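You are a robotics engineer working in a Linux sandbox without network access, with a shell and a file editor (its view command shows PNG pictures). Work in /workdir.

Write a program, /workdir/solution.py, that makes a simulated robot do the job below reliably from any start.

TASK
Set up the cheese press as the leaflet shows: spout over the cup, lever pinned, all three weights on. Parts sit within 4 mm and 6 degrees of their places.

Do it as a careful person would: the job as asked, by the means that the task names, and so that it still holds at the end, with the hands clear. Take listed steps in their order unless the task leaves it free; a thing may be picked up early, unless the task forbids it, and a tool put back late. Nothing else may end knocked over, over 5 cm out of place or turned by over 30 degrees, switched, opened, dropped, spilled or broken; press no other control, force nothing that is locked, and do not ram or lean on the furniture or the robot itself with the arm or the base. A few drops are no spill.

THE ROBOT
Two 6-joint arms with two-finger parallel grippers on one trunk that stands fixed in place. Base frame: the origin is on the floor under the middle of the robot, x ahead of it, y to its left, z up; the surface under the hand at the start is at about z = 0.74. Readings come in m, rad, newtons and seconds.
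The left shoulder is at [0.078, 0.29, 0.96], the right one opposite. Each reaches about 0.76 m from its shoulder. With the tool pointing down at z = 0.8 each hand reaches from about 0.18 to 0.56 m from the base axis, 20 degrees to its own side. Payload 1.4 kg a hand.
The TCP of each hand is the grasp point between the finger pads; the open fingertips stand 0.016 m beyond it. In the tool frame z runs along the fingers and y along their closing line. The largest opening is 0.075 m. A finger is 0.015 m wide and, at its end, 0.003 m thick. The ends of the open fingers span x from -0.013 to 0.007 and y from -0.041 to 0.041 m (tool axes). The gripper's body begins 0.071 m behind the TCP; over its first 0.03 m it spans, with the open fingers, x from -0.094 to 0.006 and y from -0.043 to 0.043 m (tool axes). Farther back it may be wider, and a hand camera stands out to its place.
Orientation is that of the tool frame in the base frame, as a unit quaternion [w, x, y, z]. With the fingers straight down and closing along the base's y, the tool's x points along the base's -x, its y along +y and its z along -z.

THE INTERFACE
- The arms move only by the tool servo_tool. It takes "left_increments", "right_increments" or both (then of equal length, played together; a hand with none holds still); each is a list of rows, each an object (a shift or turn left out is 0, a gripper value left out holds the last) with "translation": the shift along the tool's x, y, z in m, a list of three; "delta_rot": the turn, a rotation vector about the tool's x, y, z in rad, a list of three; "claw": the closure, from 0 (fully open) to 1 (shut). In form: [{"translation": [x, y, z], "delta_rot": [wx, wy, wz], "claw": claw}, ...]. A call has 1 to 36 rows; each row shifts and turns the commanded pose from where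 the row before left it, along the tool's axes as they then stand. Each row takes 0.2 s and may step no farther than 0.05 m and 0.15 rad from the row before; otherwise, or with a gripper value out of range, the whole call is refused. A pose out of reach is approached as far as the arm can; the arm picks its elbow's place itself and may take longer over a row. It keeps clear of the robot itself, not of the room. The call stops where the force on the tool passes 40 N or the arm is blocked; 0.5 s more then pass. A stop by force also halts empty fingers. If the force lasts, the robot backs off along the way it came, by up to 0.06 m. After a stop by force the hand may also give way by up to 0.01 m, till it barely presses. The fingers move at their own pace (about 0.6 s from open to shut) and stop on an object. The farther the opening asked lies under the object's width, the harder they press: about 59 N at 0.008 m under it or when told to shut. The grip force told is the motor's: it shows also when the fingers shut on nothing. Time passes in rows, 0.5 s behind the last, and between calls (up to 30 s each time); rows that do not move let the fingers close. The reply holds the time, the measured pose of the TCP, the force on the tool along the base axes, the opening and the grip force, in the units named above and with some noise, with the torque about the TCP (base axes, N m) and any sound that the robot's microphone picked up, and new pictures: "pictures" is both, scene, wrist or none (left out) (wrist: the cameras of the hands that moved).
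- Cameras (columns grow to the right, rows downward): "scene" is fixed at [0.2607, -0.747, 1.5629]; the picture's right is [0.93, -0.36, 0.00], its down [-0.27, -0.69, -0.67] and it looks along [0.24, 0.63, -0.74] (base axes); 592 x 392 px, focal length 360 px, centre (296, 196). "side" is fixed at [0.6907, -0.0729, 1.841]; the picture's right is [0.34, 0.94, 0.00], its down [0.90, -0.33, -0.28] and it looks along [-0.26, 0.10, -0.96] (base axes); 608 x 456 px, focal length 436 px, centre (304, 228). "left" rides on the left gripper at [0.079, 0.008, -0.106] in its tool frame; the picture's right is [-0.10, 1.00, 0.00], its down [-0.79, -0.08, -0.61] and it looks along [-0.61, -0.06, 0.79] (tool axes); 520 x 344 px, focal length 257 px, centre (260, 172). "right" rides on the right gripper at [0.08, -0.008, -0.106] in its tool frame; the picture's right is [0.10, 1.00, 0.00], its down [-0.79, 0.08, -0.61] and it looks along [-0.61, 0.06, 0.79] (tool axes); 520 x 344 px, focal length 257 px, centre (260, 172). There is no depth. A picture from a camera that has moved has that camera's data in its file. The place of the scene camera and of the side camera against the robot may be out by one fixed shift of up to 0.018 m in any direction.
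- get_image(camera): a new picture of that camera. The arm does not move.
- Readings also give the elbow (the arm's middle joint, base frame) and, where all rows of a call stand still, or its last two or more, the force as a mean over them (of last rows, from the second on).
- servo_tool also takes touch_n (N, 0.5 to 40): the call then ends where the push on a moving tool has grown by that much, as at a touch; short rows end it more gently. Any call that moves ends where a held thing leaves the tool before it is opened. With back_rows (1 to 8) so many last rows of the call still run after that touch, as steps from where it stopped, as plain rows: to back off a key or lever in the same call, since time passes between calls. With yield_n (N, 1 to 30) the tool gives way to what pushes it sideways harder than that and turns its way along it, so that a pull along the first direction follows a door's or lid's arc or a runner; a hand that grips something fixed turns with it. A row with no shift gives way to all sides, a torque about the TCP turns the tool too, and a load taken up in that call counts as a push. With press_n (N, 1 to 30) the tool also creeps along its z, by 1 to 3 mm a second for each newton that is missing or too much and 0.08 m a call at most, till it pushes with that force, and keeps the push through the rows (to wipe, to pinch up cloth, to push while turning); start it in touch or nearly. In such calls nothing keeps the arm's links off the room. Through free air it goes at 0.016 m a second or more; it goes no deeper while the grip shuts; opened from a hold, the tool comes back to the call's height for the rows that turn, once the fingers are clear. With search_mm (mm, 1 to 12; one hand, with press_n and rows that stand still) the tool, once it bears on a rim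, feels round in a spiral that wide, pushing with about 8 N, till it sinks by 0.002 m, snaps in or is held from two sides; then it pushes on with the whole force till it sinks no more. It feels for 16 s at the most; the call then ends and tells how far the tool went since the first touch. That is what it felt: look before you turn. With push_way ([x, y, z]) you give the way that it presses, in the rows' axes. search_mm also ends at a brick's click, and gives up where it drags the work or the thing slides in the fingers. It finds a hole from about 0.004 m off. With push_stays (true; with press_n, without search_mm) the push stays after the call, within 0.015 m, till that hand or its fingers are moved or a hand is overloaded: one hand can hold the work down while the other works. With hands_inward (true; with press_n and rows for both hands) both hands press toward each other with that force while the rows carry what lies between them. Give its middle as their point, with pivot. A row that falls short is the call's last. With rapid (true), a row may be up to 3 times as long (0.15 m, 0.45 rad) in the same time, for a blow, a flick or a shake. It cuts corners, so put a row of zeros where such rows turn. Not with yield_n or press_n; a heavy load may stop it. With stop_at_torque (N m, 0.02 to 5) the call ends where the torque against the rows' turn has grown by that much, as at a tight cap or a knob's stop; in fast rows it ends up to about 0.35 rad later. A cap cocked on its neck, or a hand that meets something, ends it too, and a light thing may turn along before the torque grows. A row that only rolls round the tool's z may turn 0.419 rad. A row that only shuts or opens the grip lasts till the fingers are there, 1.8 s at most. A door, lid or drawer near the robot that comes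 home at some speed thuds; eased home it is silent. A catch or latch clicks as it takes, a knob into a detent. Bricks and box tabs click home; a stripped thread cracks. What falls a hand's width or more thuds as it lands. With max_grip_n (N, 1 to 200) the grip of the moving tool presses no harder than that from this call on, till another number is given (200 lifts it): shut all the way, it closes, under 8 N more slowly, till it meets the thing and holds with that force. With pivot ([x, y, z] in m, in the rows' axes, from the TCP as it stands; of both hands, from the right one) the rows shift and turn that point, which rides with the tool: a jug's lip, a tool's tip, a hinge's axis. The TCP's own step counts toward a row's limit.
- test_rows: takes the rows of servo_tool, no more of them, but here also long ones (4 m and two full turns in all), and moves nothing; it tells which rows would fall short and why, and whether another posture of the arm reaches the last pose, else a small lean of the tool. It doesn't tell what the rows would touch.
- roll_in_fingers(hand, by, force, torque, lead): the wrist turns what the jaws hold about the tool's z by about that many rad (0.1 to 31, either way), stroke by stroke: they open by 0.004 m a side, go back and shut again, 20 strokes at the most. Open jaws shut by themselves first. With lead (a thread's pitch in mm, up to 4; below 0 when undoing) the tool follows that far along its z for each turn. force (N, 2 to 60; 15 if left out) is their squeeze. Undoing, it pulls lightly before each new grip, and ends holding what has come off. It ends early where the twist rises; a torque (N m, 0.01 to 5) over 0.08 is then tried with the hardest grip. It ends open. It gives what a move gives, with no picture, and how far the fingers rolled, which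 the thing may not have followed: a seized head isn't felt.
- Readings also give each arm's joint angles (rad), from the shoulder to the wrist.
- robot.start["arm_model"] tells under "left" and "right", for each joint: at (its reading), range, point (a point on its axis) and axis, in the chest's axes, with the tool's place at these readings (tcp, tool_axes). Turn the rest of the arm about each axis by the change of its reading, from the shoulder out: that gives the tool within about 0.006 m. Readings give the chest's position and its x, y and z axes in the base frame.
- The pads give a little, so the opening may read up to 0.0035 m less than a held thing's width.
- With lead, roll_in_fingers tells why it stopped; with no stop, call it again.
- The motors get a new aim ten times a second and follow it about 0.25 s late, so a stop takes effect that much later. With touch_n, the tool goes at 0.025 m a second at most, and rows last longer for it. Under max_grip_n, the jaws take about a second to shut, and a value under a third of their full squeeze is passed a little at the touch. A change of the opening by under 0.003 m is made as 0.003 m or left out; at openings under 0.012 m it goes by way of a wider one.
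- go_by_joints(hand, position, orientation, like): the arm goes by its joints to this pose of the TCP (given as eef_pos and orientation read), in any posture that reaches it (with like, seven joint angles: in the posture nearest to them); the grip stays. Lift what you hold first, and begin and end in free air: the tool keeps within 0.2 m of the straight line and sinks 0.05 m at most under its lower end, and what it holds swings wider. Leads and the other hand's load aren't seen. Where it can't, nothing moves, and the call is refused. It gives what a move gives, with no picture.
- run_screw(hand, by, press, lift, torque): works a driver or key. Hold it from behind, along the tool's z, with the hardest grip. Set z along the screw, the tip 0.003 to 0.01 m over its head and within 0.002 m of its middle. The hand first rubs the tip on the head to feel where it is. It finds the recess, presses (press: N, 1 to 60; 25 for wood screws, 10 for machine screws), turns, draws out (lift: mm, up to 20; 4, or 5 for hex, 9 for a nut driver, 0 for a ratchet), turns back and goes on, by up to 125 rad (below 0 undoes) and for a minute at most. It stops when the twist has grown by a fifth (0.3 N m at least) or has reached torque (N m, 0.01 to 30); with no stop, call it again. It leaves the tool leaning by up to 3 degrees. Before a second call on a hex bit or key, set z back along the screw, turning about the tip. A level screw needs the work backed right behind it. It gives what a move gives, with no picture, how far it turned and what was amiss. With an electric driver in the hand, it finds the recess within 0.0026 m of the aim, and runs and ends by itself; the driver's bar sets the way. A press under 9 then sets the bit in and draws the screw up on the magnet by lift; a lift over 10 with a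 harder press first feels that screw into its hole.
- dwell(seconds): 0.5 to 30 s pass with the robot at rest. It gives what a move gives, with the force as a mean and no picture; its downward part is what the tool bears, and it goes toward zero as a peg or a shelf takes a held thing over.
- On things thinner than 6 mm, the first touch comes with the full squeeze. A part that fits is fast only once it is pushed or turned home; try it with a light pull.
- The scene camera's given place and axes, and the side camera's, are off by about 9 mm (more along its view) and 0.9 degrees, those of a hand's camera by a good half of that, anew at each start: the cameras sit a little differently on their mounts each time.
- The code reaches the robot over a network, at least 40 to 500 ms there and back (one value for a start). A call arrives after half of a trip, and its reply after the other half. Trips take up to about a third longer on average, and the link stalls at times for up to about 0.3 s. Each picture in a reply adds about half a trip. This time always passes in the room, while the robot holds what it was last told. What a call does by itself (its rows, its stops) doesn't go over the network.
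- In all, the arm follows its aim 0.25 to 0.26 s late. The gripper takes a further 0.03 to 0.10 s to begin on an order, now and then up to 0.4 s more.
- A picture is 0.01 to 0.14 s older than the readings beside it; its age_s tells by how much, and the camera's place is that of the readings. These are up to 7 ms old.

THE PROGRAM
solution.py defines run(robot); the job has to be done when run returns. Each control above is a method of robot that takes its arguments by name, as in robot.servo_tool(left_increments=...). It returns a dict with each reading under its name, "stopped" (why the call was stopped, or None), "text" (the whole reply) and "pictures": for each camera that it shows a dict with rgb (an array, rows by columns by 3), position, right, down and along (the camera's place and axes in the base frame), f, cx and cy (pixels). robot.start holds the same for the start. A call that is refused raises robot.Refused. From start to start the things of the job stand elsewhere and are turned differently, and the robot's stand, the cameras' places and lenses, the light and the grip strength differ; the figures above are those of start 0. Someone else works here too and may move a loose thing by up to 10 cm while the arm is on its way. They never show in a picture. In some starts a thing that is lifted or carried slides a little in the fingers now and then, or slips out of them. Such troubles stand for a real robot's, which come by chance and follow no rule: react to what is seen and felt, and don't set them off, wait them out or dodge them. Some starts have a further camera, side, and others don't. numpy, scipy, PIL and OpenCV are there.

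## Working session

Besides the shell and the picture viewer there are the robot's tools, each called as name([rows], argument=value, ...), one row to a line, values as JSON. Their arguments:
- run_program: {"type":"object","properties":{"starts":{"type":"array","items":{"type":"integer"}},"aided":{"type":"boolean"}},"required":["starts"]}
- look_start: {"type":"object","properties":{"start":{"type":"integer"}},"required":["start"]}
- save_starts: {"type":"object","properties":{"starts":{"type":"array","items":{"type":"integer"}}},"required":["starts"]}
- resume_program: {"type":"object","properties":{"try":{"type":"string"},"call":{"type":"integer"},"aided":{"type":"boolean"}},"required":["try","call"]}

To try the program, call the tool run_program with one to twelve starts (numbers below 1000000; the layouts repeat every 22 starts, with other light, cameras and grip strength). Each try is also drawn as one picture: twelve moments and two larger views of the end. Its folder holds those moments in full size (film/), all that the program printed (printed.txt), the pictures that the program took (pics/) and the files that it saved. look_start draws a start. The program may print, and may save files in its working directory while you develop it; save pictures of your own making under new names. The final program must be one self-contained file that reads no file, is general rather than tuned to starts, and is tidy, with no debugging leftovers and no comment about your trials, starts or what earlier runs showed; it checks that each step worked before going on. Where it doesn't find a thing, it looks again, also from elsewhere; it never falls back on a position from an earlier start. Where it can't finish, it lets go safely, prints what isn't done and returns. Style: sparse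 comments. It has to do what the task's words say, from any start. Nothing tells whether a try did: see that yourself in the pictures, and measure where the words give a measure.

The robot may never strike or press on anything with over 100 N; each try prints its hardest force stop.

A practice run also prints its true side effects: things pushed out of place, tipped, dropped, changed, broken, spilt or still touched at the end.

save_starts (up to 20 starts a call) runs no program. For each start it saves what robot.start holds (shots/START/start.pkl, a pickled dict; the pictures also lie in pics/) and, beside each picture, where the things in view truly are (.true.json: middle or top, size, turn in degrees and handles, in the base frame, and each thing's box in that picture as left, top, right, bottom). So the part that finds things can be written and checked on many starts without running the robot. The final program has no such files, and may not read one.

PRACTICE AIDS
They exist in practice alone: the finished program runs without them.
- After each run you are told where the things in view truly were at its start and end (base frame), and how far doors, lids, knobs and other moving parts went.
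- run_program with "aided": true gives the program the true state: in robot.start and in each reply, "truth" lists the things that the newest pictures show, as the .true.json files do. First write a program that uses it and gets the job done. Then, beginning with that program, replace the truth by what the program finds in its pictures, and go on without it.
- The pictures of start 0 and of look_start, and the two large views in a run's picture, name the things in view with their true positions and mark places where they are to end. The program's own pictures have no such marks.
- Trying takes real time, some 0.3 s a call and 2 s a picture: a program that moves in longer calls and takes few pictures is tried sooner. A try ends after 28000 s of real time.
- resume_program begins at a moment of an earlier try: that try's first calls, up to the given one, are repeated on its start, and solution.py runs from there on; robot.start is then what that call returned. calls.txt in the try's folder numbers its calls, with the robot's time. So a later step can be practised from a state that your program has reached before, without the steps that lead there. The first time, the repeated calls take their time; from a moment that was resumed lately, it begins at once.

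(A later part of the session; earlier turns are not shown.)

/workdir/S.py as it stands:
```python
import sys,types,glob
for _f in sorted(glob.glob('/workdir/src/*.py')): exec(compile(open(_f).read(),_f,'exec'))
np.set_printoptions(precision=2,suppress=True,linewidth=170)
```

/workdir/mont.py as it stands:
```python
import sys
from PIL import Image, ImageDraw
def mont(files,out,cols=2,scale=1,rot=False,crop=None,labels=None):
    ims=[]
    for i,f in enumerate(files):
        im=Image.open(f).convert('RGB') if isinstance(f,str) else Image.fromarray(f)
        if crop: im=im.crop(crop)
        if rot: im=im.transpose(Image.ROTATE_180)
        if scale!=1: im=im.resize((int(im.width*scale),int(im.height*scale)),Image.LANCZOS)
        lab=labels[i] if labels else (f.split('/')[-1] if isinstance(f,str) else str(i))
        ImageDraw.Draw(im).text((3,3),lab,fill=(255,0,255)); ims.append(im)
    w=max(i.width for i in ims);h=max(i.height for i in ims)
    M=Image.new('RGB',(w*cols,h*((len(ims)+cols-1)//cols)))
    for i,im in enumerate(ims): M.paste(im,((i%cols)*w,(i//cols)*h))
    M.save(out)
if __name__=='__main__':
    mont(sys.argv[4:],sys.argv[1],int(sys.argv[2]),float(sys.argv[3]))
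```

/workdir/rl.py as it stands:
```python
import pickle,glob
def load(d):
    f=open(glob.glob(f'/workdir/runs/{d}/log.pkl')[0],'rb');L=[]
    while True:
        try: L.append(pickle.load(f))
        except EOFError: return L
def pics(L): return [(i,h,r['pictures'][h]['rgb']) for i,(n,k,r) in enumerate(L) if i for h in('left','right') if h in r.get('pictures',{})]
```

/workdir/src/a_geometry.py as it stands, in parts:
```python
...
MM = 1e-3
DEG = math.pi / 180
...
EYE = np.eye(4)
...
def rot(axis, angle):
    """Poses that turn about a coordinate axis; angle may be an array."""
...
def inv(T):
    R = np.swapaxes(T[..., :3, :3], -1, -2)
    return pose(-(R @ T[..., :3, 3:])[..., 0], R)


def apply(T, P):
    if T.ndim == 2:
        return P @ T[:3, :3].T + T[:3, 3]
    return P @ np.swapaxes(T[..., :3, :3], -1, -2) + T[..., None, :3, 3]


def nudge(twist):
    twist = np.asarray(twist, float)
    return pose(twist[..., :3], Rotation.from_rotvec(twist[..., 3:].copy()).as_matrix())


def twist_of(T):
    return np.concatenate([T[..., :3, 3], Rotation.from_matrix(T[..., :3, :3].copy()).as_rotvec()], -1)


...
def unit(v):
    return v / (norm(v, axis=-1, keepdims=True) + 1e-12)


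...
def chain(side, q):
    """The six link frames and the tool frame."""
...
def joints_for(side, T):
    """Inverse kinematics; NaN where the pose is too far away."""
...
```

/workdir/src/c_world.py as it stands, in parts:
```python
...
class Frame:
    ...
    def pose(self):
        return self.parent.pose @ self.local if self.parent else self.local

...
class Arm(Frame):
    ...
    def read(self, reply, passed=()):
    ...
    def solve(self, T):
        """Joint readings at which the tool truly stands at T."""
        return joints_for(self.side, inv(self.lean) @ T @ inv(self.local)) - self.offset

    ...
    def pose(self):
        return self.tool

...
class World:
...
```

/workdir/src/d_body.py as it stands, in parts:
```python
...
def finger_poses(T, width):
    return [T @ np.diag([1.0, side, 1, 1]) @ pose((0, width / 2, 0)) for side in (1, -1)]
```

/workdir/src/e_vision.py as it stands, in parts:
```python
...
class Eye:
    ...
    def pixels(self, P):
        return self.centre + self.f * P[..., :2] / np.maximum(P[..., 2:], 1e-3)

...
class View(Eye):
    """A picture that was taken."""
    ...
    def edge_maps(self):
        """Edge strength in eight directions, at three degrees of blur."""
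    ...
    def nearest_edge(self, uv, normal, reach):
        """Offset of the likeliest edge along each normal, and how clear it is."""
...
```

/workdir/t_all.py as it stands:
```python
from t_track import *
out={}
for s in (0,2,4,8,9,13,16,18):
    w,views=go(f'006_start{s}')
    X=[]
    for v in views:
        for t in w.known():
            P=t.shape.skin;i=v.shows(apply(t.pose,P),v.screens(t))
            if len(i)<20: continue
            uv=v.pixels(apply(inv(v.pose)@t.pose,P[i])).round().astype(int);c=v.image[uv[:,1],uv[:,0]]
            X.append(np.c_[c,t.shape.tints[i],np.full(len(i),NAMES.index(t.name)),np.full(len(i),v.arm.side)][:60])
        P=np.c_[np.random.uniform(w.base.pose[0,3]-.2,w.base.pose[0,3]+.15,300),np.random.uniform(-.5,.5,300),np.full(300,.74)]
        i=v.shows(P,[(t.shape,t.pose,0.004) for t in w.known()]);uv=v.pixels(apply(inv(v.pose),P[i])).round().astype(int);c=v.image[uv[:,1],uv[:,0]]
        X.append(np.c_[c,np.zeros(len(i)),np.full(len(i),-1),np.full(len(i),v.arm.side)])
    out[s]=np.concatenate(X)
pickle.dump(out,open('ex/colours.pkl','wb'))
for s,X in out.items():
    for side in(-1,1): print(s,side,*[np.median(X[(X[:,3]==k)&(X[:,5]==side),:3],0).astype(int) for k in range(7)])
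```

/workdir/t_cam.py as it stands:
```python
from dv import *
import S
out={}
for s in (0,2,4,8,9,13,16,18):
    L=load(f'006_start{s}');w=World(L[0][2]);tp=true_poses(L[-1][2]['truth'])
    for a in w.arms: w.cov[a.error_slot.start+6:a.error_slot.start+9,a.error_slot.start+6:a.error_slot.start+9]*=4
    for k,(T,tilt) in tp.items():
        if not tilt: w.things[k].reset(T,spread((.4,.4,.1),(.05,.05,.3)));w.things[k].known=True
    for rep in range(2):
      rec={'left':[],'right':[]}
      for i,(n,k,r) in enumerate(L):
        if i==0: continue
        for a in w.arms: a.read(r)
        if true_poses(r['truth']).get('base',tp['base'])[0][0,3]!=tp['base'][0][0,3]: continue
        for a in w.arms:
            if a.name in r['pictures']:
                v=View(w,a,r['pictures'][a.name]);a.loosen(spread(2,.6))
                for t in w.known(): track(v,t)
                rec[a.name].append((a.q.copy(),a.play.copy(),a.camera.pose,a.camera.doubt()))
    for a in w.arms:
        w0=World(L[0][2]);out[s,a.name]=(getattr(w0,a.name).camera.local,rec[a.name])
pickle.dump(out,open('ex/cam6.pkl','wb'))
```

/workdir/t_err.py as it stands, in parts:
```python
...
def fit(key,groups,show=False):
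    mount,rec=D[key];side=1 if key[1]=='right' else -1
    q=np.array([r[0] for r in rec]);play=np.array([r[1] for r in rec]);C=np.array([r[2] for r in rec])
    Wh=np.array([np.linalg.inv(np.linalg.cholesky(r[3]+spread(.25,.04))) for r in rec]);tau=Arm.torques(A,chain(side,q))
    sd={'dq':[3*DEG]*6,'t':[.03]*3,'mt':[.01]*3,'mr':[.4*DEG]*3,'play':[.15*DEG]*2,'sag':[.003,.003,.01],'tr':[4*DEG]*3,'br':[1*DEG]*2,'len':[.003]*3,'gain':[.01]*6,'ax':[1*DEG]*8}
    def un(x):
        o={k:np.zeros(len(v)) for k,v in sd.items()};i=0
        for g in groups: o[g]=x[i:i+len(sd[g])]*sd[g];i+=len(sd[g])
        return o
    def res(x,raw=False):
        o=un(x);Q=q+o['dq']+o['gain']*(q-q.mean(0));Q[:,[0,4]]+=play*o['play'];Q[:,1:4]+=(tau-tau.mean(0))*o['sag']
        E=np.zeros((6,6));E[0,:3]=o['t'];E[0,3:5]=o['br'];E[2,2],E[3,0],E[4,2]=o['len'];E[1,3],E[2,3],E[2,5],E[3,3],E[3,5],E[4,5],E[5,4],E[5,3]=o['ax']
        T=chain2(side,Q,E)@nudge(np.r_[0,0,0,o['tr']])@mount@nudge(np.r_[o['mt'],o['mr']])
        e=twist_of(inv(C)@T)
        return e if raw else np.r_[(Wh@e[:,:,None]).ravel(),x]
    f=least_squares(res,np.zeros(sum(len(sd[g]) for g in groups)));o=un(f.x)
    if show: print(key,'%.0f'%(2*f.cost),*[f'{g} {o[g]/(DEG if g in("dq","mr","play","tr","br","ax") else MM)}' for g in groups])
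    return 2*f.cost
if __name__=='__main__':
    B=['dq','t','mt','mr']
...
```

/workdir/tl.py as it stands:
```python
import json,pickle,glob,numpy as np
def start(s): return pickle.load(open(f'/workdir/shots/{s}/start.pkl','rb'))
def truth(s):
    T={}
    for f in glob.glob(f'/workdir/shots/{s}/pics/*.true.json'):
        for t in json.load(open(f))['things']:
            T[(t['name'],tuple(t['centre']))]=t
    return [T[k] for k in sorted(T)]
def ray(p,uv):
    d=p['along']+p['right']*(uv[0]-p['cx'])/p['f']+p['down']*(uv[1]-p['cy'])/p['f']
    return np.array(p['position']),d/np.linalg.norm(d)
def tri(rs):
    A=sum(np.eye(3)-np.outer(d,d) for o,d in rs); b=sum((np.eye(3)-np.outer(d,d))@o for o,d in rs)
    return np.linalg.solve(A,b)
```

View /workdir/v/a.png

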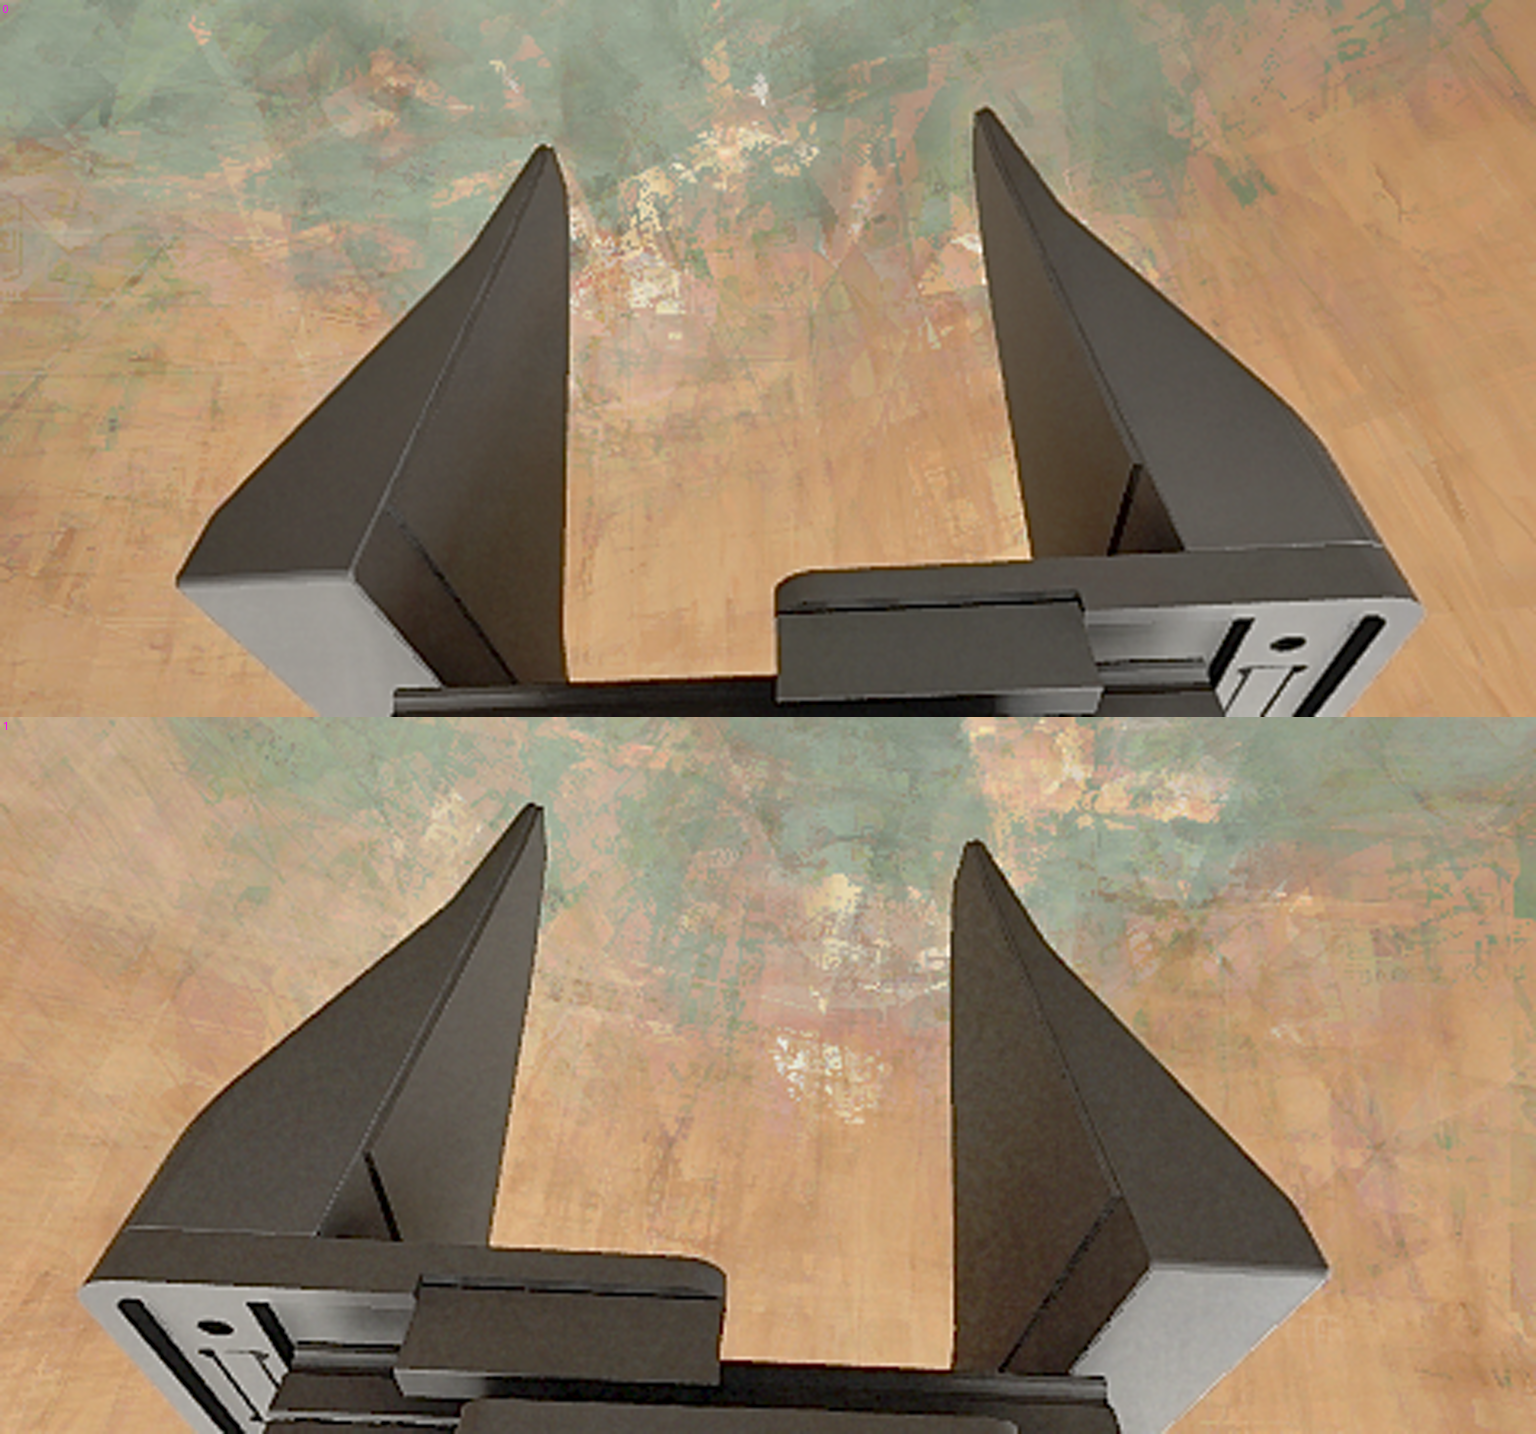

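```bash
cd /workdir && cat > t_fing.py <<'EOF'
from dv import *
import tl,os
from scipy.optimize import least_squares
W=[]
for s in sorted(int(d) for d in os.listdir('shots')):
    st=tl.start(s);w=World(st)
    for a in w.arms: W.append((s,a,View(w,a,st['pictures'][a.name])))
a,v=W[0][1:]
print(v.fingers[0][:3,3],a.camera.local)
def back(px,axis,val,a=a,v=v):
    u=np.array(px)/3.2+[20,120]-.34;M=a.camera.local
    d=M[:3,:3]@np.r_[(u-v.centre)/v.f,1];o=M[:3,3]
    return (o+d*(val*MM-o[axis])/d[axis])*1e3
for name,pts,ax,val in [('inner-',[(553,148),(567,200),(566,400),(565,640)],1,-37.5),('inner+',[(976,112),(974,170),(1030,555)],1,37.5),
  ('front-',[(545,148),(480,300),(355,572)],1,-37.5),('front+',[(986,112),(1050,270),(1183,548)],1,37.5),
  ('outer-',[(538,148),(470,255),(213,518),(178,580)],0,7.5),('outer+',[(992,110),(1065,210),(1310,425),(1385,545),(1424,605)],0,7.5),
  ('rack',[(778,588),(805,572),(1030,560),(778,700),(570,683)],0,7.5)]:
    print(name,*[back(p,ax,val) for p in pts])
M=np.array([twist_of(np.diag([1,-a.side,1,1.])@a.camera.local@np.diag([-a.side,1,1,1.])@inv(W[0][1].camera.local)) for s,a,v in W])
print(M.mean(0)*1e3,M.std(0)*1e3)
print(np.array([[v.f,*v.centre,*v.size] for s,a,v in W]).std(0))
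EOF
python t_fing.py
```

```text
[0.3  0.18 0.99] [[-0.1  -0.79 -0.61  0.08]
 [ 1.   -0.08 -0.06  0.01]
 [-0.   -0.61  0.79 -0.11]
 [ 0.    0.    0.    1.  ]]
inner- [ -2.4  -37.5    9.72] [-13.33 -37.5    8.49] [-34.48 -37.5  -19.56] [-56.74 -37.5  -48.91]
inner+ [-6.74 37.5  16.45] [-18.82  37.5   14.91] [-54.41  37.5  -40.14]
front- [  0.16 -37.5    6.29] [  2.73 -37.5  -30.99] [  6.68 -37.5  -68.85]
front+ [-1.94 37.5   9.38] [ -0.3   37.5  -29.79] [  5.84  37.5  -69.98]
outer- [  7.5  -34.4   -3.99] [  7.5  -38.38 -27.29] [  7.5  -54.12 -63.09] [  7.5  -54.15 -69.19]
outer+ [ 7.5  35.08 -3.64] [  7.5   39.26 -27.02] [  7.5   52.91 -59.71] [  7.5   53.09 -71.37] [  7.5   53.28 -76.23]
rack [  7.5    2.11 -72.54] [  7.5    4.49 -71.28] [  7.5   23.87 -71.18] [  7.5    2.02 -81.11] [  7.5  -14.86 -79.3 ]
[ 0.12 -0.51  0.1   0.72  0.59 -0.33] [0.88 0.46 0.88 0.97 0.88 0.89]
[0. 0. 0. 0. 0.]
```

```bash
cd /workdir && cat > t_fing.py <<'EOF'
from dv import *
import tl,os
from scipy.optimize import least_squares
W=[]
for s in sorted(int(d) for d in os.listdir('shots')):
    st=tl.start(s);w=World(st)
    for a in w.arms: W.append((s,a,View(w,a,st['pictures'][a.name])))
K0=np.array([(-56,0,-44),(-16,0,11.5),(-6,0,15),(-1.5,1.5,12),(0,3.5,-14),(4.5,18,-56),(6,18.5,-69)],float)
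SEG=[(0,1,40),(1,2,6),(2,3,3),(3,4,16),(4,5,36),(5,6,10)]
def pts(K,a):
    P=np.concatenate([K[i]+np.outer((np.arange(n)+.5)/n,K[j]-K[i]) for i,j,n in SEG])*MM
    D=np.concatenate([np.tile(unit(K[j]-K[i]),(n,1)) for i,j,n in SEG])
    F=finger_poses(EYE,a.width)
    return np.concatenate([apply(T,P) for T in F]),np.concatenate([D@T[:3,:3].T for T in F])
def proj(K,a,v,z):
    P,D=pts(K,a);M=inv(a.camera.local@nudge(z));uv=v.pixels(apply(M,P));t=unit(v.pixels(apply(M,P+1e-4*D))-uv)
    return uv,t[:,::-1]*[-1,1]
sd=np.r_[3*MM,3*MM,5*MM,[.4*DEG]*3];rg=np.random.default_rng(0)
Z=[]
for s,a,v in W:
    X=rg.standard_normal((1500,6))*sd;maps=v.edge_maps();uv,n=proj(K0,a,v,np.zeros(6));way=np.round(np.arctan2(n[:,1],n[:,0])*8/np.pi).astype(int)%8
    J=np.stack([(proj(K0,a,v,e*1e-4)[0]-uv)/1e-4 for e in np.eye(6)],-1)
    for b,k in((6,.4),(3,.15),(3,.05),(1,0)):
        U=np.clip(uv+np.einsum('nij,mj->mni',J,X)+1.5,0,v.size+1).astype(int)
        sc=maps[b][way,U[...,1],U[...,0]].sum(1,dtype=float)-.5*((X/sd)**2).sum(1);X=X[np.argsort(-sc)[:30]];z=X[0]
        X=np.repeat(X,30,0);X=X+rg.standard_normal(X.shape)*sd*k
    Z.append(z);v.maps=None
Z=np.array(Z);K=K0.copy();free=np.ones((7,3),bool);free[:3,1]=False;free[0,2]=free[6,2]=False
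for it in range(12):
    reach=4 if it<4 else 2.5 if it<8 else 1.8;nf=free.sum();n=nf+6*len(W);H=np.zeros((n,n));g=np.zeros(n);sh=[]
    H[:nf,:nf]=np.eye(nf)/9;g[:nf]=(K0-K)[free]/9
    for i,(s,a,v) in enumerate(W):
        uv,nn=proj(K,a,v,Z[i]);off,cl=v.nearest_edge(uv,nn,reach);A=[]
        for idx in np.argwhere(free):
            K2=K.copy();K2[tuple(idx)]+=.01;A.append(((proj(K2,a,v,Z[i])[0]-uv)*nn).sum(1)/.01)
        for e in np.eye(6): A.append(((proj(K,a,v,Z[i]+e*sd*.01)[0]-uv)*nn).sum(1)/.01)
        A=np.array(A).T;wt=cl/(1+(off/(.4*reach))**2)**2*1.0;ix=np.r_[:nf,nf+6*i:nf+6*i+6]
        H[np.ix_(ix,ix)]+=A.T@(A*wt[:,None]);g[ix]+=A.T@(wt*off);H[ix[nf:],ix[nf:]]+=1;g[ix[nf:]]-=Z[i]/sd;sh.append((cl*np.exp(-off**2)).mean())
    d=np.linalg.solve(H,g);K[free]+=d[:nf];Z+=d[nf:].reshape(-1,6)*sd
print(K);print(np.round(sh,2));print('mean',Z.mean(0)*1e3,'sd',Z.std(0)*1e3)
for (s,a,v),z in zip(W,Z):
    if s in(0,2,4,8,9,13,16,18): print(s,a.name,(a.camera.local@nudge(z))[:3,3]*1e3,z*1e3)
pickle.dump({(s,a.name):a.camera.local@nudge(z) for (s,a,v),z in zip(W,Z)},open('ex/mounts.pkl','wb'))
ims=[]
for i in (0,9,np.argmin(sh)):
    s,a,v=W[i];im=cv2.resize(v.rgb,None,fx=3,fy=3,interpolation=cv2.INTER_CUBIC)
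    for u in (proj(K,a,v,Z[i])[0]+.5)*3-.5: cv2.circle(im,(int(u[0]*16),int(u[1]*16)),16,(0,255,255),-1,cv2.LINE_AA,4)
    ims.append(im[400:])
mont(ims,'v/a.png',1,.8)
EOF
python t_fing.py; python t_all.py | grep mount | awk '{print}' | cut -c1-220
```

```text
[[-48.76   0.   -44.  ]
 [ -9.91   0.    14.19]
 [  3.17   0.    16.09]
 [  5.02   2.14  14.81]
 [  6.23   6.29 -13.81]
 [  8.87  19.58 -52.72]
 [ 16.98  14.26 -69.  ]]
[0.84 0.88 0.87 0.86 0.87 0.81 0.46 0.84 0.88 0.86 0.84 0.83 0.85 0.29 0.8  0.83 0.85 0.85 0.89 0.88 0.85 0.83 0.87 0.84 0.88 0.86 0.87 0.84 0.84 0.83 0.87 0.82 0.86
 0.91 0.88 0.85 0.83 0.73 0.85 0.88 0.82 0.86 0.87 0.83 0.88 0.86 0.43 0.81 0.88 0.86 0.84 0.86 0.48 0.87 0.84 0.89 0.89 0.86 0.86 0.87 0.87 0.85 0.86 0.83 0.87 0.81
 0.88 0.87]
mean [ 0.69  0.72  0.92 -0.08  0.77  0.07] sd [2.72 2.94 5.86 5.24 4.15 5.59]
0 left [  85.87    9.89 -104.66] [ 1.01 -6.2  -2.67 10.42 -4.67  4.8 ]
0 right [  84.46   -5.92 -105.61] [ 1.48 -4.45 -2.67 -0.86 -1.17 -4.99]
2 left [  76.16   10.49 -105.45] [2.67 1.4  2.72 2.51 8.2  7.3 ]
2 right [  75.79   -7.42 -108.11] [-0.39  3.41  0.46 -3.59 -1.24  0.44]
4 left [ 74.27   1.55 -97.2 ] [-5.89 -0.85 11.   -6.75 -6.5   1.44]
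4 right [  76.6    -9.28 -102.69] [-2.56  0.25  4.81  1.91 -2.62 -6.03]
8 left [  75.86    9.36 -106.17] [ 1.7   2.98  2.84 -2.22  2.47 -1.26]
8 right [ 74.54  -4.1  -97.54] [ 2.68 -0.95 10.44 -0.01 -0.54 -6.  ]
9 left [  82.98    9.89 -113.5 ] [ 2.24  1.21 -7.76 -1.96  0.5   3.74]
9 right [  80.08   -7.81 -111.74] [ 0.89  2.89 -4.7   0.26 -4.66  1.05]
13 left [  80.72   10.25 -107.97] [ 2.57 -0.01 -1.61 -2.02  6.5   1.41]
13 right [  79.17   -4.21 -101.52] [ 3.41 -1.89  4.66  4.91  4.27  0.42]
16 left [  83.78    4.67 -107.17] [-3.19 -2.89 -2.98  8.34 -3.46  0.77]
16 right [  82.16   -6.13 -106.51] [ 2.58 -1.94 -1.55 10.04 -0.08 -3.75]
18 left [  80.98    1.29 -106.01] [-6.03 -0.62 -0.1  -3.59 -5.03 -1.91]
18 right [ 71.3  -10.86 -97.13] [-3.    1.1  12.31 -4.22 -0.56 -8.71]
006_start0 left dq [ 0.4   0.49 -0.03 -0.59  1.97 -1.09] t [-3.25 -2.57 -2.38] [-0.2  -0.94] sag [0.68 0.22 4.06] mount [  88.27    9.42 -104.95]
006_start0 right dq [ 0.34  0.46  0.22 -4.31  1.69 -2.83] t [-16.9    4.78   2.35] [ 0.29 -0.55] sag [1.03 0.   3.65] mount [  86.59   -5.74 -107.16]
006_start2 left dq [ 0.41 -0.4  -0.77 -4.14  1.31  2.38] t [-21.45   2.08  -2.9 ] [0.   0.22] sag [0.84 0.22 4.57] mount [  77.77   10.61 -107.6 ]
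006_start2 right dq [-0.32  0.45  0.24 -2.53 -0.67  3.3 ] t [-9.46 -2.35  1.28] [-0.13 -0.72] sag [0.79 0.51 5.17] mount [  77.58   -7.49 -110.  ]
006_start4 left dq [-0.86  0.09  1.01  6.91 -1.43  0.99] t [30.64  2.41  3.69] [ 0.42 -0.18] sag [ 0.85  1.84 12.05] mount [ 77.31   1.16 -90.12]
006_start4 right dq [-0.25  0.5   0.32 -0.87 -0.83  2.43] t [-2.23 -2.55  1.38] [-0.25 -0.63] sag [0.45 0.46 4.77] mount [  78.49   -8.52 -103.92]
006_start8 left dq [-0.29 -0.05  0.04  1.82 -1.79  1.1 ] t [ 7.69  3.74 -6.24] [ 0.05 -0.53] sag [0.79 0.38 4.06] mount [  77.35    9.99 -109.14]
006_start8 right dq [-0.17  0.15 -0.18  1.37  0.2  -4.23] t [ 5.03  5.45 -2.7 ] [-0.22 -0.11] sag [0.64 0.25 4.8 ] mount [  76.35   -4.89 -100.45]
006_start9 left dq [-0.38  0.32  0.05 -3.45 -1.35  0.32] t [-13.93   2.78  -1.2 ] [ 0.15 -0.79] sag [0.75 0.5  3.01] mount [  85.48   10.21 -114.96]
006_start9 right dq [-0.34  0.75  0.26  3.56 -1.4   3.78] t [15.59 -5.08 -3.11] [-0.32 -1.08] sag [0.73 0.62 6.91] mount [  82.08   -8.74 -113.19]
006_start13 left dq [-0.51  0.48  0.31  0.58 -1.74 -0.01] t [ 4.03  2.07 -2.02] [ 0.22 -0.68] sag [0.55 0.19 3.13] mount [  82.79   10.91 -110.41]
006_start13 right dq [-0.27  0.22 -0.02 -2.31 -1.13 -1.17] t [-8.85 -0.12  0.29] [-0.29 -0.34] sag [0.58 0.55 4.16] mount [  81.4    -4.17 -104.36]
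006_start16 left dq [-0.51  0.4   0.49 -1.1  -2.31  2.56] t [-2.16  5.16 -2.57] [ 0.34 -0.72] sag [0.92 0.42 3.53] mount [  84.63    4.18 -111.41]
006_start16 right dq [-0.07  0.22  0.39  0.12 -0.22  3.05] t [ 1.25 -1.75  0.73] [-0.3 -0.4] sag [0.68 0.41 4.87] mount [  84.19   -6.07 -107.99]
006_start18 left dq [ 0.34 -0.05  0.81 -3.17  1.99  0.86] t [-9.99 -1.76 -0.19] [-0.28 -0.64] sag [0.7  0.4  4.19] mount [  82.98    0.75 -107.54]
006_start18 right dq [ 0.13  0.5   0.39  1.21  1.72 -7.32] t [ 5.84  9.19 -1.04] [-0.43 -1.21] sag [0.49 0.99 4.86] mount [ 74.    -9.36 -96.42]
```

View /workdir/v/a.png

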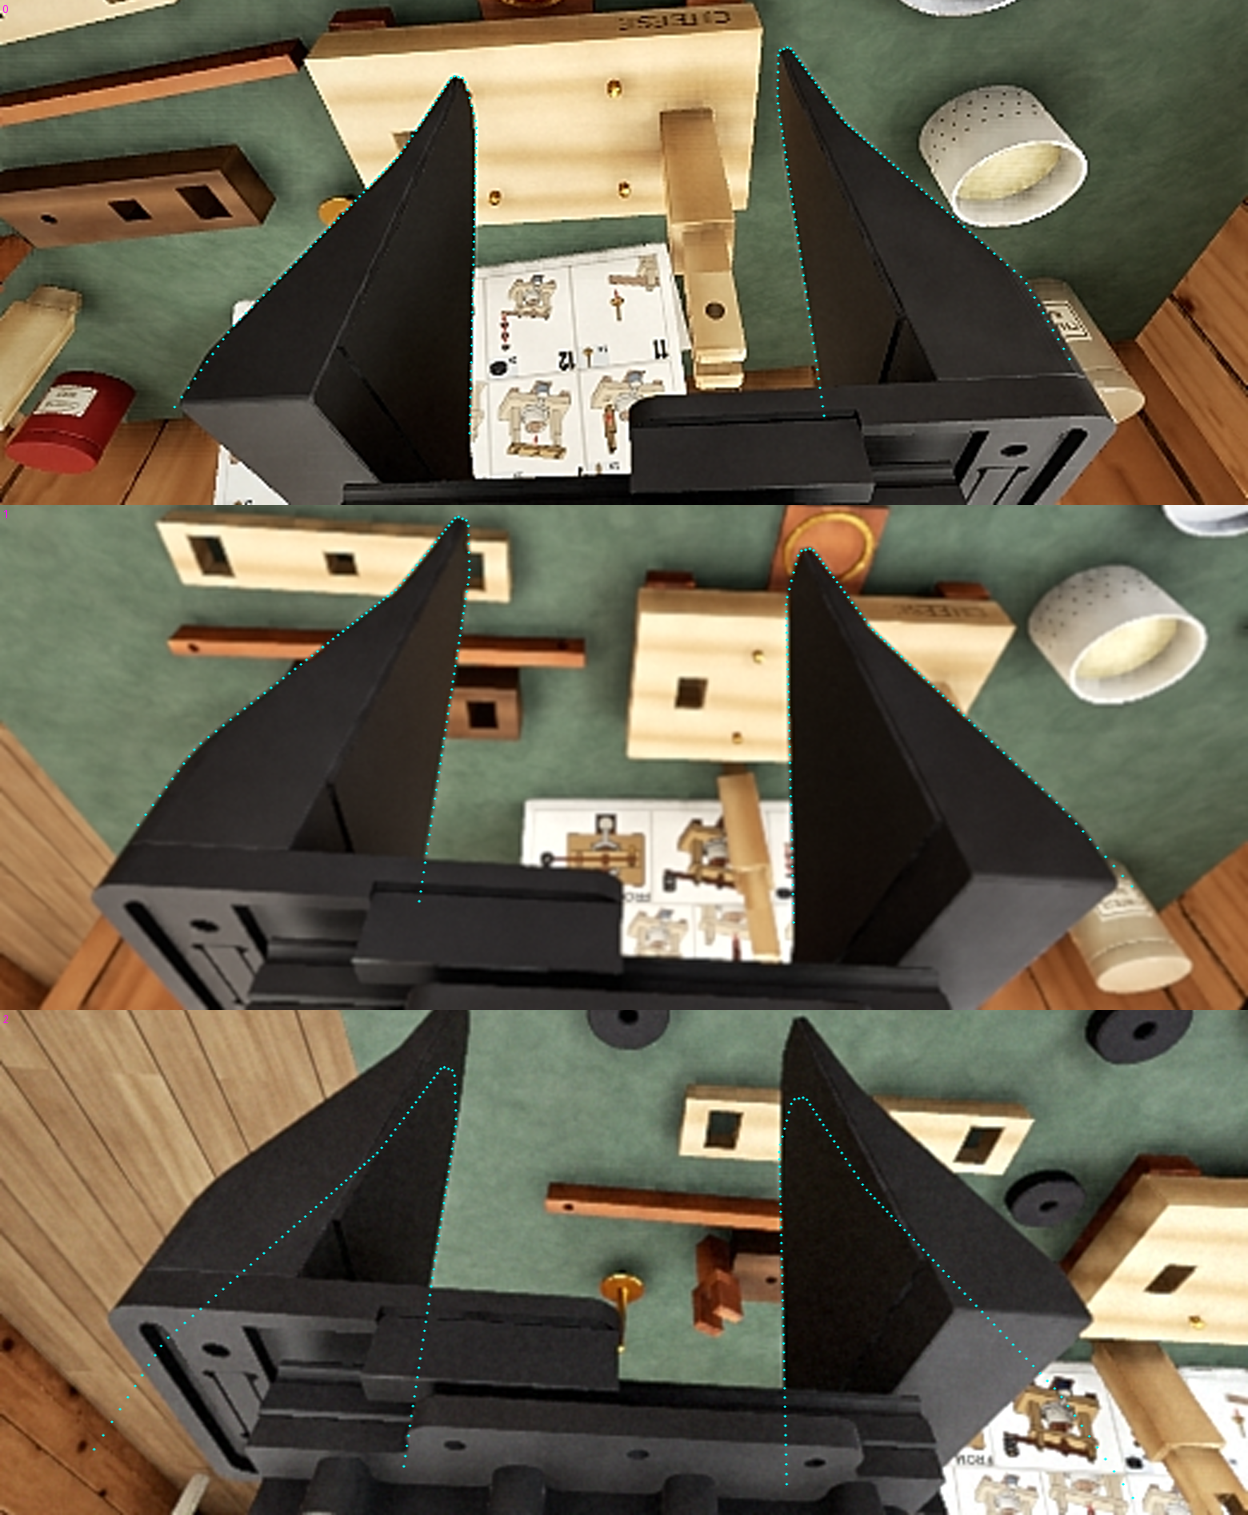

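```bash
cd /workdir && sed -i 's/X=rg.standard_normal((1500,6))\*sd;/X=rg.standard_normal((6000,6))*sd*1.6;/; s/sd=np.r_\[3\*MM,3\*MM,5\*MM,\[.4\*DEG\]\*3\]/sd=np.r_[3*MM,3*MM,6*MM,[.33*DEG]*3]/; s/^K0=.*/K0=np.array([(-46,0,-42),(-9,0,13),(4,0,15),(6,2.1,13.8),(7,6.3,-14.5),(9,19.6,-53.5),(9.5,19.8,-58)],float)/; s/(5,6,10)/(5,6,3)/' t_fing.py && python t_fing.py
sed -i 's/a.loosen(spread(2,.6))/a.loosen(spread(3,.9))/' t_cam.py; python t_cam.py
cat > t_err2.py <<'EOF'
from t_err import *
MO=pickle.load(open('ex/mounts.pkl','rb'))
for key in [(4,'left'),(18,'right'),(0,'right')]:
    mount,rec=D[key];side=1 if key[1]=='right' else -1
    print(key)
    for q,play,C,cov in rec:
        T=C@inv(MO[key]);R=chain(side,q)[6]
        print(q/DEG,'dp',(T[:3,3]-R[:3,3])*1e3,'rot(tool)',twist_of(inv(R)@T)[3:]/DEG,'dq',(joints_for(side,pose(-np.array([0,0,0.]))@T)-q)/DEG)
EOF
python t_err2.py
```

```text
[[-45.78   0.   -42.  ]
 [ -8.27   0.    13.98]
 [  4.78   0.    15.47]
 [  6.49   2.12  14.2 ]
 [  7.62   6.3  -14.28]
 [  9.29  19.47 -50.28]
 [ 12.57  18.42 -58.  ]]
[0.88 0.92 0.91 0.9  0.89 0.85 0.91 0.89 0.92 0.89 0.88 0.9  0.91 0.91 0.83 0.88 0.89 0.91 0.91 0.9  0.9  0.85 0.92 0.87 0.91 0.88 0.9  0.89 0.88 0.87 0.91 0.88 0.9
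 0.93 0.9  0.89 0.89 0.88 0.9  0.89 0.86 0.89 0.91 0.89 0.91 0.9  0.88 0.86 0.9  0.9  0.89 0.89 0.88 0.88 0.89 0.92 0.92 0.92 0.9  0.91 0.91 0.88 0.9  0.86 0.89 0.86
 0.9  0.9 ]
mean [ 0.61  0.17  0.03  0.24  0.46 -0.02] sd [2.81 3.22 5.94 4.77 3.39 5.34]
0 left [  87.58    9.57 -105.07] [ 0.52 -7.27 -4.02  7.97 -2.63  2.81]
0 right [  86.04   -5.99 -106.06] [ 1.56 -5.43 -4.   -2.43 -0.87 -4.71]
2 left [  77.53   10.89 -105.94] [2.92 0.6  1.47 2.32 5.51 7.39]
2 right [  77.     -7.27 -108.69] [-0.13  2.82 -0.73 -1.68 -1.94  1.13]
4 left [ 75.61   1.43 -97.74] [-6.13 -1.56  9.76 -5.87 -5.78  0.92]
4 right [  77.95   -9.19 -103.18] [-2.35 -0.5   3.6   2.42 -2.9  -4.81]
8 left [  77.09    9.5  -106.66] [ 1.71  2.3   1.7  -0.91  1.36 -1.63]
8 right [ 75.9   -4.09 -98.02] [ 2.82 -1.73  9.23  0.28 -0.46 -5.42]
9 left [  84.45   10.11 -114.07] [ 2.31  0.39 -9.12 -2.38 -0.84  3.32]
9 right [  81.47   -8.19 -112.26] [ 0.65  2.09 -5.98  0.11 -2.2   0.77]
13 left [  82.15   10.79 -108.47] [ 2.97 -0.87 -2.91 -2.68  3.06  1.98]
13 right [  80.63   -4.05 -101.96] [ 3.71 -2.75  3.44  4.35  3.29  1.35]
16 left [  85.26    4.29 -107.57] [-3.71 -3.78 -4.18  7.63 -1.11 -0.49]
16 right [  83.73   -6.22 -106.95] [ 2.65 -2.92 -2.87  8.27  0.44 -3.41]
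18 left [  82.36    1.14 -106.53] [-6.31 -1.38 -1.36 -3.25 -4.1  -2.32]
18 right [ 73.01 -10.16 -96.92] [ -2.13  -0.32  11.48  -7.66  -6.4  -10.37]
(4, 'left')
[29.06 29.49 57.28 78.31 90.95  3.89] dp [  1.31  18.83 -10.49] rot(tool) [ 0.25  8.41 -1.46] dq [ -2.81   8.23 -10.79  10.92  -1.26  -1.26]
[ 48.04  30.16  63.18  69.6   93.77 -37.12] dp [ 10.2   28.67 -14.63] rot(tool) [ 6.07  6.62 -1.14] dq [-4.02  6.66 -8.   10.11 -1.55 -2.33]
[ 18.19  30.79  62.78  61.48  69.73 -37.86] dp [ -0.6   14.38 -17.17] rot(tool) [ 5.11  5.75 -4.24] dq [ -2.02   8.93 -12.16  12.17  -1.17  -0.71]
[ 37.98  22.09  74.41  66.68 108.    65.12] dp [  6.08  23.87 -16.14] rot(tool) [-7.22  4.2   1.07] dq [-3.62  6.09 -6.33  7.86 -1.43 -2.17]
[25.59 28.04 64.42 59.42 88.15 61.19] dp [  3.73  16.71 -20.41] rot(tool) [-7.14  4.53 -1.56] dq [ -2.43   8.13 -10.5   10.92  -1.44  -1.05]
[ 49.87  27.92  72.1   48.03 114.31  -2.  ] dp [ 14.28  27.86 -22.5 ] rot(tool) [1.13 8.39 2.22] dq [-4.15  5.55 -5.89  7.96 -2.6  -2.63]
[34.1  10.32 71.59 73.56 91.98  3.39] dp [  3.63  18.98 -16.08] rot(tool) [ 0.27  8.51 -1.  ] dq [-3.47  6.05 -5.21  7.6  -1.83 -2.11]
[42.51  6.29 93.08 77.39 91.79 32.48] dp [ 7.93 22.96 -3.37] rot(tool) [-3.49  7.4  -1.54] dq [-4.81  5.32 -4.04  6.75 -0.75 -3.08]
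[ -6.81  -6.48 105.59  77.    89.97  -6.89] dp [-0.78 -5.5  -2.61] rot(tool) [ 1.93  7.64 -1.5 ] dq [ 0.23  6.69 -4.37  5.48 -1.11  1.65]
[-43.22   9.48  89.07  78.38  87.54 -43.11] dp [  6.1  -24.01  -2.1 ] rot(tool) [ 6.15  4.92 -2.  ] dq [ 2.98  4.8  -4.33  7.13 -1.48  4.56]
[-28.87  31.72  58.64  77.82  87.09 -13.79] dp [ -0.26 -14.54  -5.72] rot(tool) [ 2.97  7.6  -2.05] dq [  1.05   8.54 -12.29  11.77  -1.12   2.6 ]
[-20.05  20.19  75.25  81.6   74.4  -84.7 ] dp [-1.1  -9.19 -6.82] rot(tool) [ 7.25 -0.36 -3.84] dq [ 0.7   7.04 -8.2   8.41 -1.19  2.5 ]
[-0.2  33.16 55.8  77.17 89.8  -0.52] dp [-5.32  2.36 -9.21] rot(tool) [ 0.98  8.08 -1.71] dq [ -0.85   9.46 -13.52  12.16  -1.11   0.77]
[ 18.8   24.68  68.98  80.62 105.82  83.32] dp [  1.83  13.42 -10.48] rot(tool) [-7.57  1.72  0.37] dq [-2.3   7.71 -9.32  8.98 -0.87 -0.63]
[  5.58  39.88  47.41  66.04  81.43 -17.17] dp [ -6.86   5.99 -19.1 ] rot(tool) [ 3.03  7.66 -2.61] dq [ -1.    11.58 -17.98  14.87  -1.05   0.37]
(18, 'right')
[28.88 29.1  57.6  78.12 90.93  3.37] dp [ 3.1  -2.36 -1.11] rot(tool) [ 2.49  1.42 -7.2 ] dq [ 1.26  2.32 -3.34  2.5   2.79 -5.92]
[ 48.11  29.6   62.67  70.19  94.03 -37.18] dp [ 9.17  0.99 -1.07] rot(tool) [ 0.7   3.19 -7.38] dq [ 0.72  3.4  -4.56  3.21  2.81 -6.5 ]
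[ 18.2   31.14  62.29  61.71  69.35 -37.44] dp [ 4.61  0.99 -3.39] rot(tool) [ 0.87  2.78 -6.88] dq [ 1.4   1.81 -2.65  2.04  3.04 -6.07]
[ 38.1   21.95  74.39  66.4  108.2   65.17] dp [-0.16 -2.94 -3.81] rot(tool) [ 2.44 -1.66 -7.71] dq [ 1.15  2.38 -2.74  2.22  2.93 -6.04]
[25.67 28.31 63.91 59.9  88.19 61.3 ] dp [-1.57 -0.37 -6.33] rot(tool) [ 2.7  -1.19 -7.42] dq [ 1.39  2.42 -3.67  2.92  3.06 -6.2 ]
[ 49.79  27.29  72.89  47.41 114.2   -2.39] dp [ 6.35 -2.88 -2.03] rot(tool) [ 2.31  1.72 -8.3 ] dq [ 0.64  2.67 -2.9   2.14  2.81 -6.99]
[33.92 10.21 71.   74.1  91.67  2.96] dp [ 2.72 -1.01 -3.28] rot(tool) [ 2.44  1.44 -7.69] dq [ 1.8   1.68 -1.44  1.29  3.17 -5.96]
[42.68  5.81 93.42 77.2  92.18 32.3 ] dp [ 4.3  -4.14 -2.8 ] rot(tool) [ 3.17 -0.24 -7.02] dq [ 1.32  1.88 -1.42  0.98  2.94 -5.61]
[ -6.77  -6.43 105.6   77.02  89.89  -6.72] dp [-2.76 -0.    0.64] rot(tool) [ 1.53  0.97 -7.11] dq [ 2.31 -0.11  0.12  0.74  1.8  -4.79]
[-43.21  10.03  88.43  78.35  87.81 -42.99] dp [-3.41  3.77  1.16] rot(tool) [-0.2   1.44 -7.09] dq [ 1.24 -0.93  1.03  1.01  0.95 -5.88]
[-28.89  32.02  57.39  78.7   87.08 -13.81] dp [-3.92  2.13  2.09] rot(tool) [ 0.99  1.66 -6.84] dq [ 1.26  0.02 -0.48  1.72  1.67 -5.65]
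[-20.18  19.97  75.56  83.08  74.28 -84.53] dp [1.73 3.41 0.91] rot(tool) [-1.01  1.68 -6.67] dq [ 1.42 -0.09 -0.09  0.93  1.65 -5.5 ]
[-0.16 32.36 57.09 77.25 89.91 -0.32] dp [-1.53 -1.42  1.14] rot(tool) [ 1.73  1.27 -7.05] dq [ 1.24  1.08 -1.96  2.07  2.07 -5.82]
[ 18.81  24.5   69.4   84.32 105.71  83.41] dp [-4.36 -0.05  0.07] rot(tool) [ 1.43 -1.92 -7.33] dq [ 1.29  1.72 -2.41  2.23  2.15 -5.64]
[  5.43  40.49  46.11  66.92  81.05 -17.38] dp [ 0.98  1.5  -0.71] rot(tool) [ 1.49  1.94 -7.15] dq [ 1.55  1.76 -3.21  2.57  2.74 -5.92]
(0, 'right')
[28.87 29.64 56.62 78.89 90.78  3.54] dp [-0.56  9.62  6.31] rot(tool) [ 1.36 -4.33 -2.88] dq [ 2.2  -3.56  4.4  -5.02  2.23 -0.92]
[ 47.91  29.59  63.08  69.79  93.69 -37.28] dp [-2.29 13.63  7.65] rot(tool) [ 3.69 -2.56 -2.55] dq [ 2.24 -2.48  3.11 -4.75  2.11 -0.79]
[ 17.88  31.65  61.46  62.2   69.18 -37.41] dp [0.74 5.61 7.33] rot(tool) [ 3.39 -2.14 -4.17] dq [ 1.4  -4.29  6.03 -6.21  1.98 -1.48]
[ 38.17  22.1   74.48  66.41 108.31  65.2 ] dp [-3.53 11.36  7.86] rot(tool) [-2.86 -3.41 -1.57] dq [ 2.58 -2.3   2.37 -3.48  2.71 -0.41]
[25.64 27.89 64.78 59.78 88.11 61.4 ] dp [-5.15  8.31  9.58] rot(tool) [-2.97 -3.4  -3.06] dq [ 2.08 -4.02  4.95 -5.2   2.55 -1.21]
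[ 49.83  26.89  72.82  47.49 114.01  -2.12] dp [-6.29 12.63 12.02] rot(tool) [ 1.71 -3.71 -1.29] dq [ 2.54 -1.62  1.53 -3.1   2.98 -0.77]
[34.1  10.29 71.26 73.41 91.79  3.39] dp [-1.98 11.42  9.83] rot(tool) [ 1.31 -4.29 -2.91] dq [ 3.02 -2.32  1.63 -3.37  2.92 -0.45]
[42.42  5.88 93.59 77.17 92.4  32.41] dp [-2.34 11.74  2.45] rot(tool) [-0.96 -4.8  -2.71] dq [ 3.28 -2.45  1.75 -3.67  2.09  0.29]
[ -7.09  -6.58 105.62  76.61  89.78  -7.29] dp [-0.97 -3.09  2.03] rot(tool) [ 1.86 -4.38 -2.98] dq [ 0.61 -4.37  2.97 -3.2   1.26 -2.4 ]
[-43.37   9.81  88.92  78.47  87.19 -43.31] dp [ -6.71 -11.38   1.16] rot(tool) [ 3.3  -2.11 -3.25] dq [-1.61 -3.24  3.39 -3.91  0.67 -4.7 ]
[-28.82  31.67  58.72  78.11  87.19 -13.71] dp [-4.14 -8.23  2.26] rot(tool) [ 1.83 -3.28 -2.89] dq [-0.64 -4.38  6.4  -5.64  0.74 -3.36]
[-20.19  20.1   75.4   83.    74.27 -84.64] dp [-0.31 -6.91  2.56] rot(tool) [ 3.7   0.71 -3.76] dq [-0.58 -3.77  4.62 -4.47  0.91 -3.37]
[-0.12 32.98 56.31 77.82 90.02 -0.42] dp [-0.7  -0.76  4.  ] rot(tool) [ 1.19 -4.26 -2.77] dq [ 0.62 -5.37  7.71 -6.64  1.24 -2.22]
[ 18.88  24.68  69.08  84.6  105.69  83.45] dp [-1.39  6.27  4.54] rot(tool) [-4.06 -2.16 -1.68] dq [ 1.77 -3.76  4.46 -4.65  1.76 -1.12]
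[  5.51  40.88  45.59  67.31  81.42 -17.27] dp [-1.51  3.48  8.97] rot(tool) [ 2.48 -3.26 -3.45] dq [ 1.2  -5.95  9.05 -7.15  1.9  -1.87]
```

```bash
cd /workdir && cat > t_err2.py <<'EOF'
import t_err
from t_err import *
MO=pickle.load(open('ex/mounts.pkl','rb'))
for k in D: D[k]=(MO[k],D[k][1])
src=open('t_err.py').read().replace("'mt':[.01]*3,'mr':[.4*DEG]*3","'mt':[.001]*3,'mr':[.2*DEG]*3").replace("'dq':[3*DEG]*6","'dq':[1*DEG]*3+[4*DEG]*3")
exec(src[src.index('def fit'):src.index("if __name__")])
B=['dq','t','mt','mr','play','sag','br']
for g in [[],['tr'],['len'],['gain'],['ax'],['tr','len','gain','ax']]:
    print(g,np.array([fit(k,B+g) for k in D]).round().astype(int))
for g in [[],['len'],['gain'],['ax'],['tr','len','gain','ax']]: fit((4,'left'),B+g,True)
print(fit((4,'left'),B,True))
EOF
python t_err2.py
```

```text
[] [ 73 102  81 136 325 107 141 173  57 112 105 125 179  67 159  80]
['tr'] [ 69 100  81 135 324 106 140 172  51 111 104 125 178  67 159  80]
['len'] [ 73  96  74 135 293 103 128 169  57 107 104 123 168  66 159  78]
['gain'] [ 63  93  65 114 299  90 102 146  43  87  68  96 131  50 130  53]
['ax'] [ 50  98  71 113 317  99 124 158  51  94  90 101 157  59 132  76]
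['tr', 'len', 'gain', 'ax'] [ 35  82  54  81 272  66  82 109  28  64  45  69 105  42  78  35]
(4, 'left') 325 dq [-1.    0.34 -1.7   9.67 -1.3   0.59] t [ 31.86   0.34 -15.9 ] mt [-0.42 -0.   -0.46] mr [ 0.   -0.15 -0.08] play [0.1  0.06] sag [ 0.63  2.43 13.89] br [ 0.38 -0.23]
(4, 'left') 293 dq [-1.    0.76 -1.29  8.81 -1.32  0.58] t [32.07  0.26 -9.23] mt [-0.33 -0.27 -0.15] mr [ 0.03 -0.15 -0.09] play [0.1  0.06] sag [ 0.29  1.44 13.88] br [ 0.39 -0.21] len [-2.3  -1.87  0.21]
(4, 'left') 299 dq [-1.01  0.34 -2.02  9.99 -1.31  0.57] t [ 32.09   0.25 -16.57] mt [-0.36 -0.52  0.07] mr [-0.   -0.15 -0.09] play [0.11 0.05] sag [-1.48  1.93  3.  ] br [ 0.39 -0.23] gain [  0.27  10.69  -5.94 -14.66  -2.97  -0.27]
(4, 'left') 317 dq [-1.15  0.33 -1.63  9.67 -1.3   0.61] t [ 31.8    0.32 -15.76] mt [-0.47  0.18 -0.6 ] mr [ 0.02 -0.15 -0.07] play [0.11 0.05] sag [ 0.67  2.5  13.18] br [ 0.37 -0.21] ax [ 0.1   0.11 -0.07 -0.1   0.   -0.06 -0.09 -0.08]
(4, 'left') 272 dq [-1.2   0.94 -1.77  9.1  -1.28  1.2 ] t [32.15 -0.03 -8.3 ] mt [-0.18 -0.5   0.18] mr [ 0.04 -0.02 -0.  ] play [0.1  0.01] sag [-0.56 -1.07 17.03] br [ 0.41 -0.19] tr [ 0.15 -0.03  0.6 ] len [-3.68 -2.1   0.13] gain [ 0.54 14.01  7.53 -1.78 -5.69 -0.21] ax [-0.01  0.15 -0.18 -0.03  0.15 -0.15  0.01 -0.08]
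(4, 'left') 325 dq [-1.    0.34 -1.7   9.67 -1.3   0.59] t [ 31.86   0.34 -15.9 ] mt [-0.42 -0.   -0.46] mr [ 0.   -0.15 -0.08] play [0.1  0.06] sag [ 0.63  2.43 13.89] br [ 0.38 -0.23]
324.7366939407769
```

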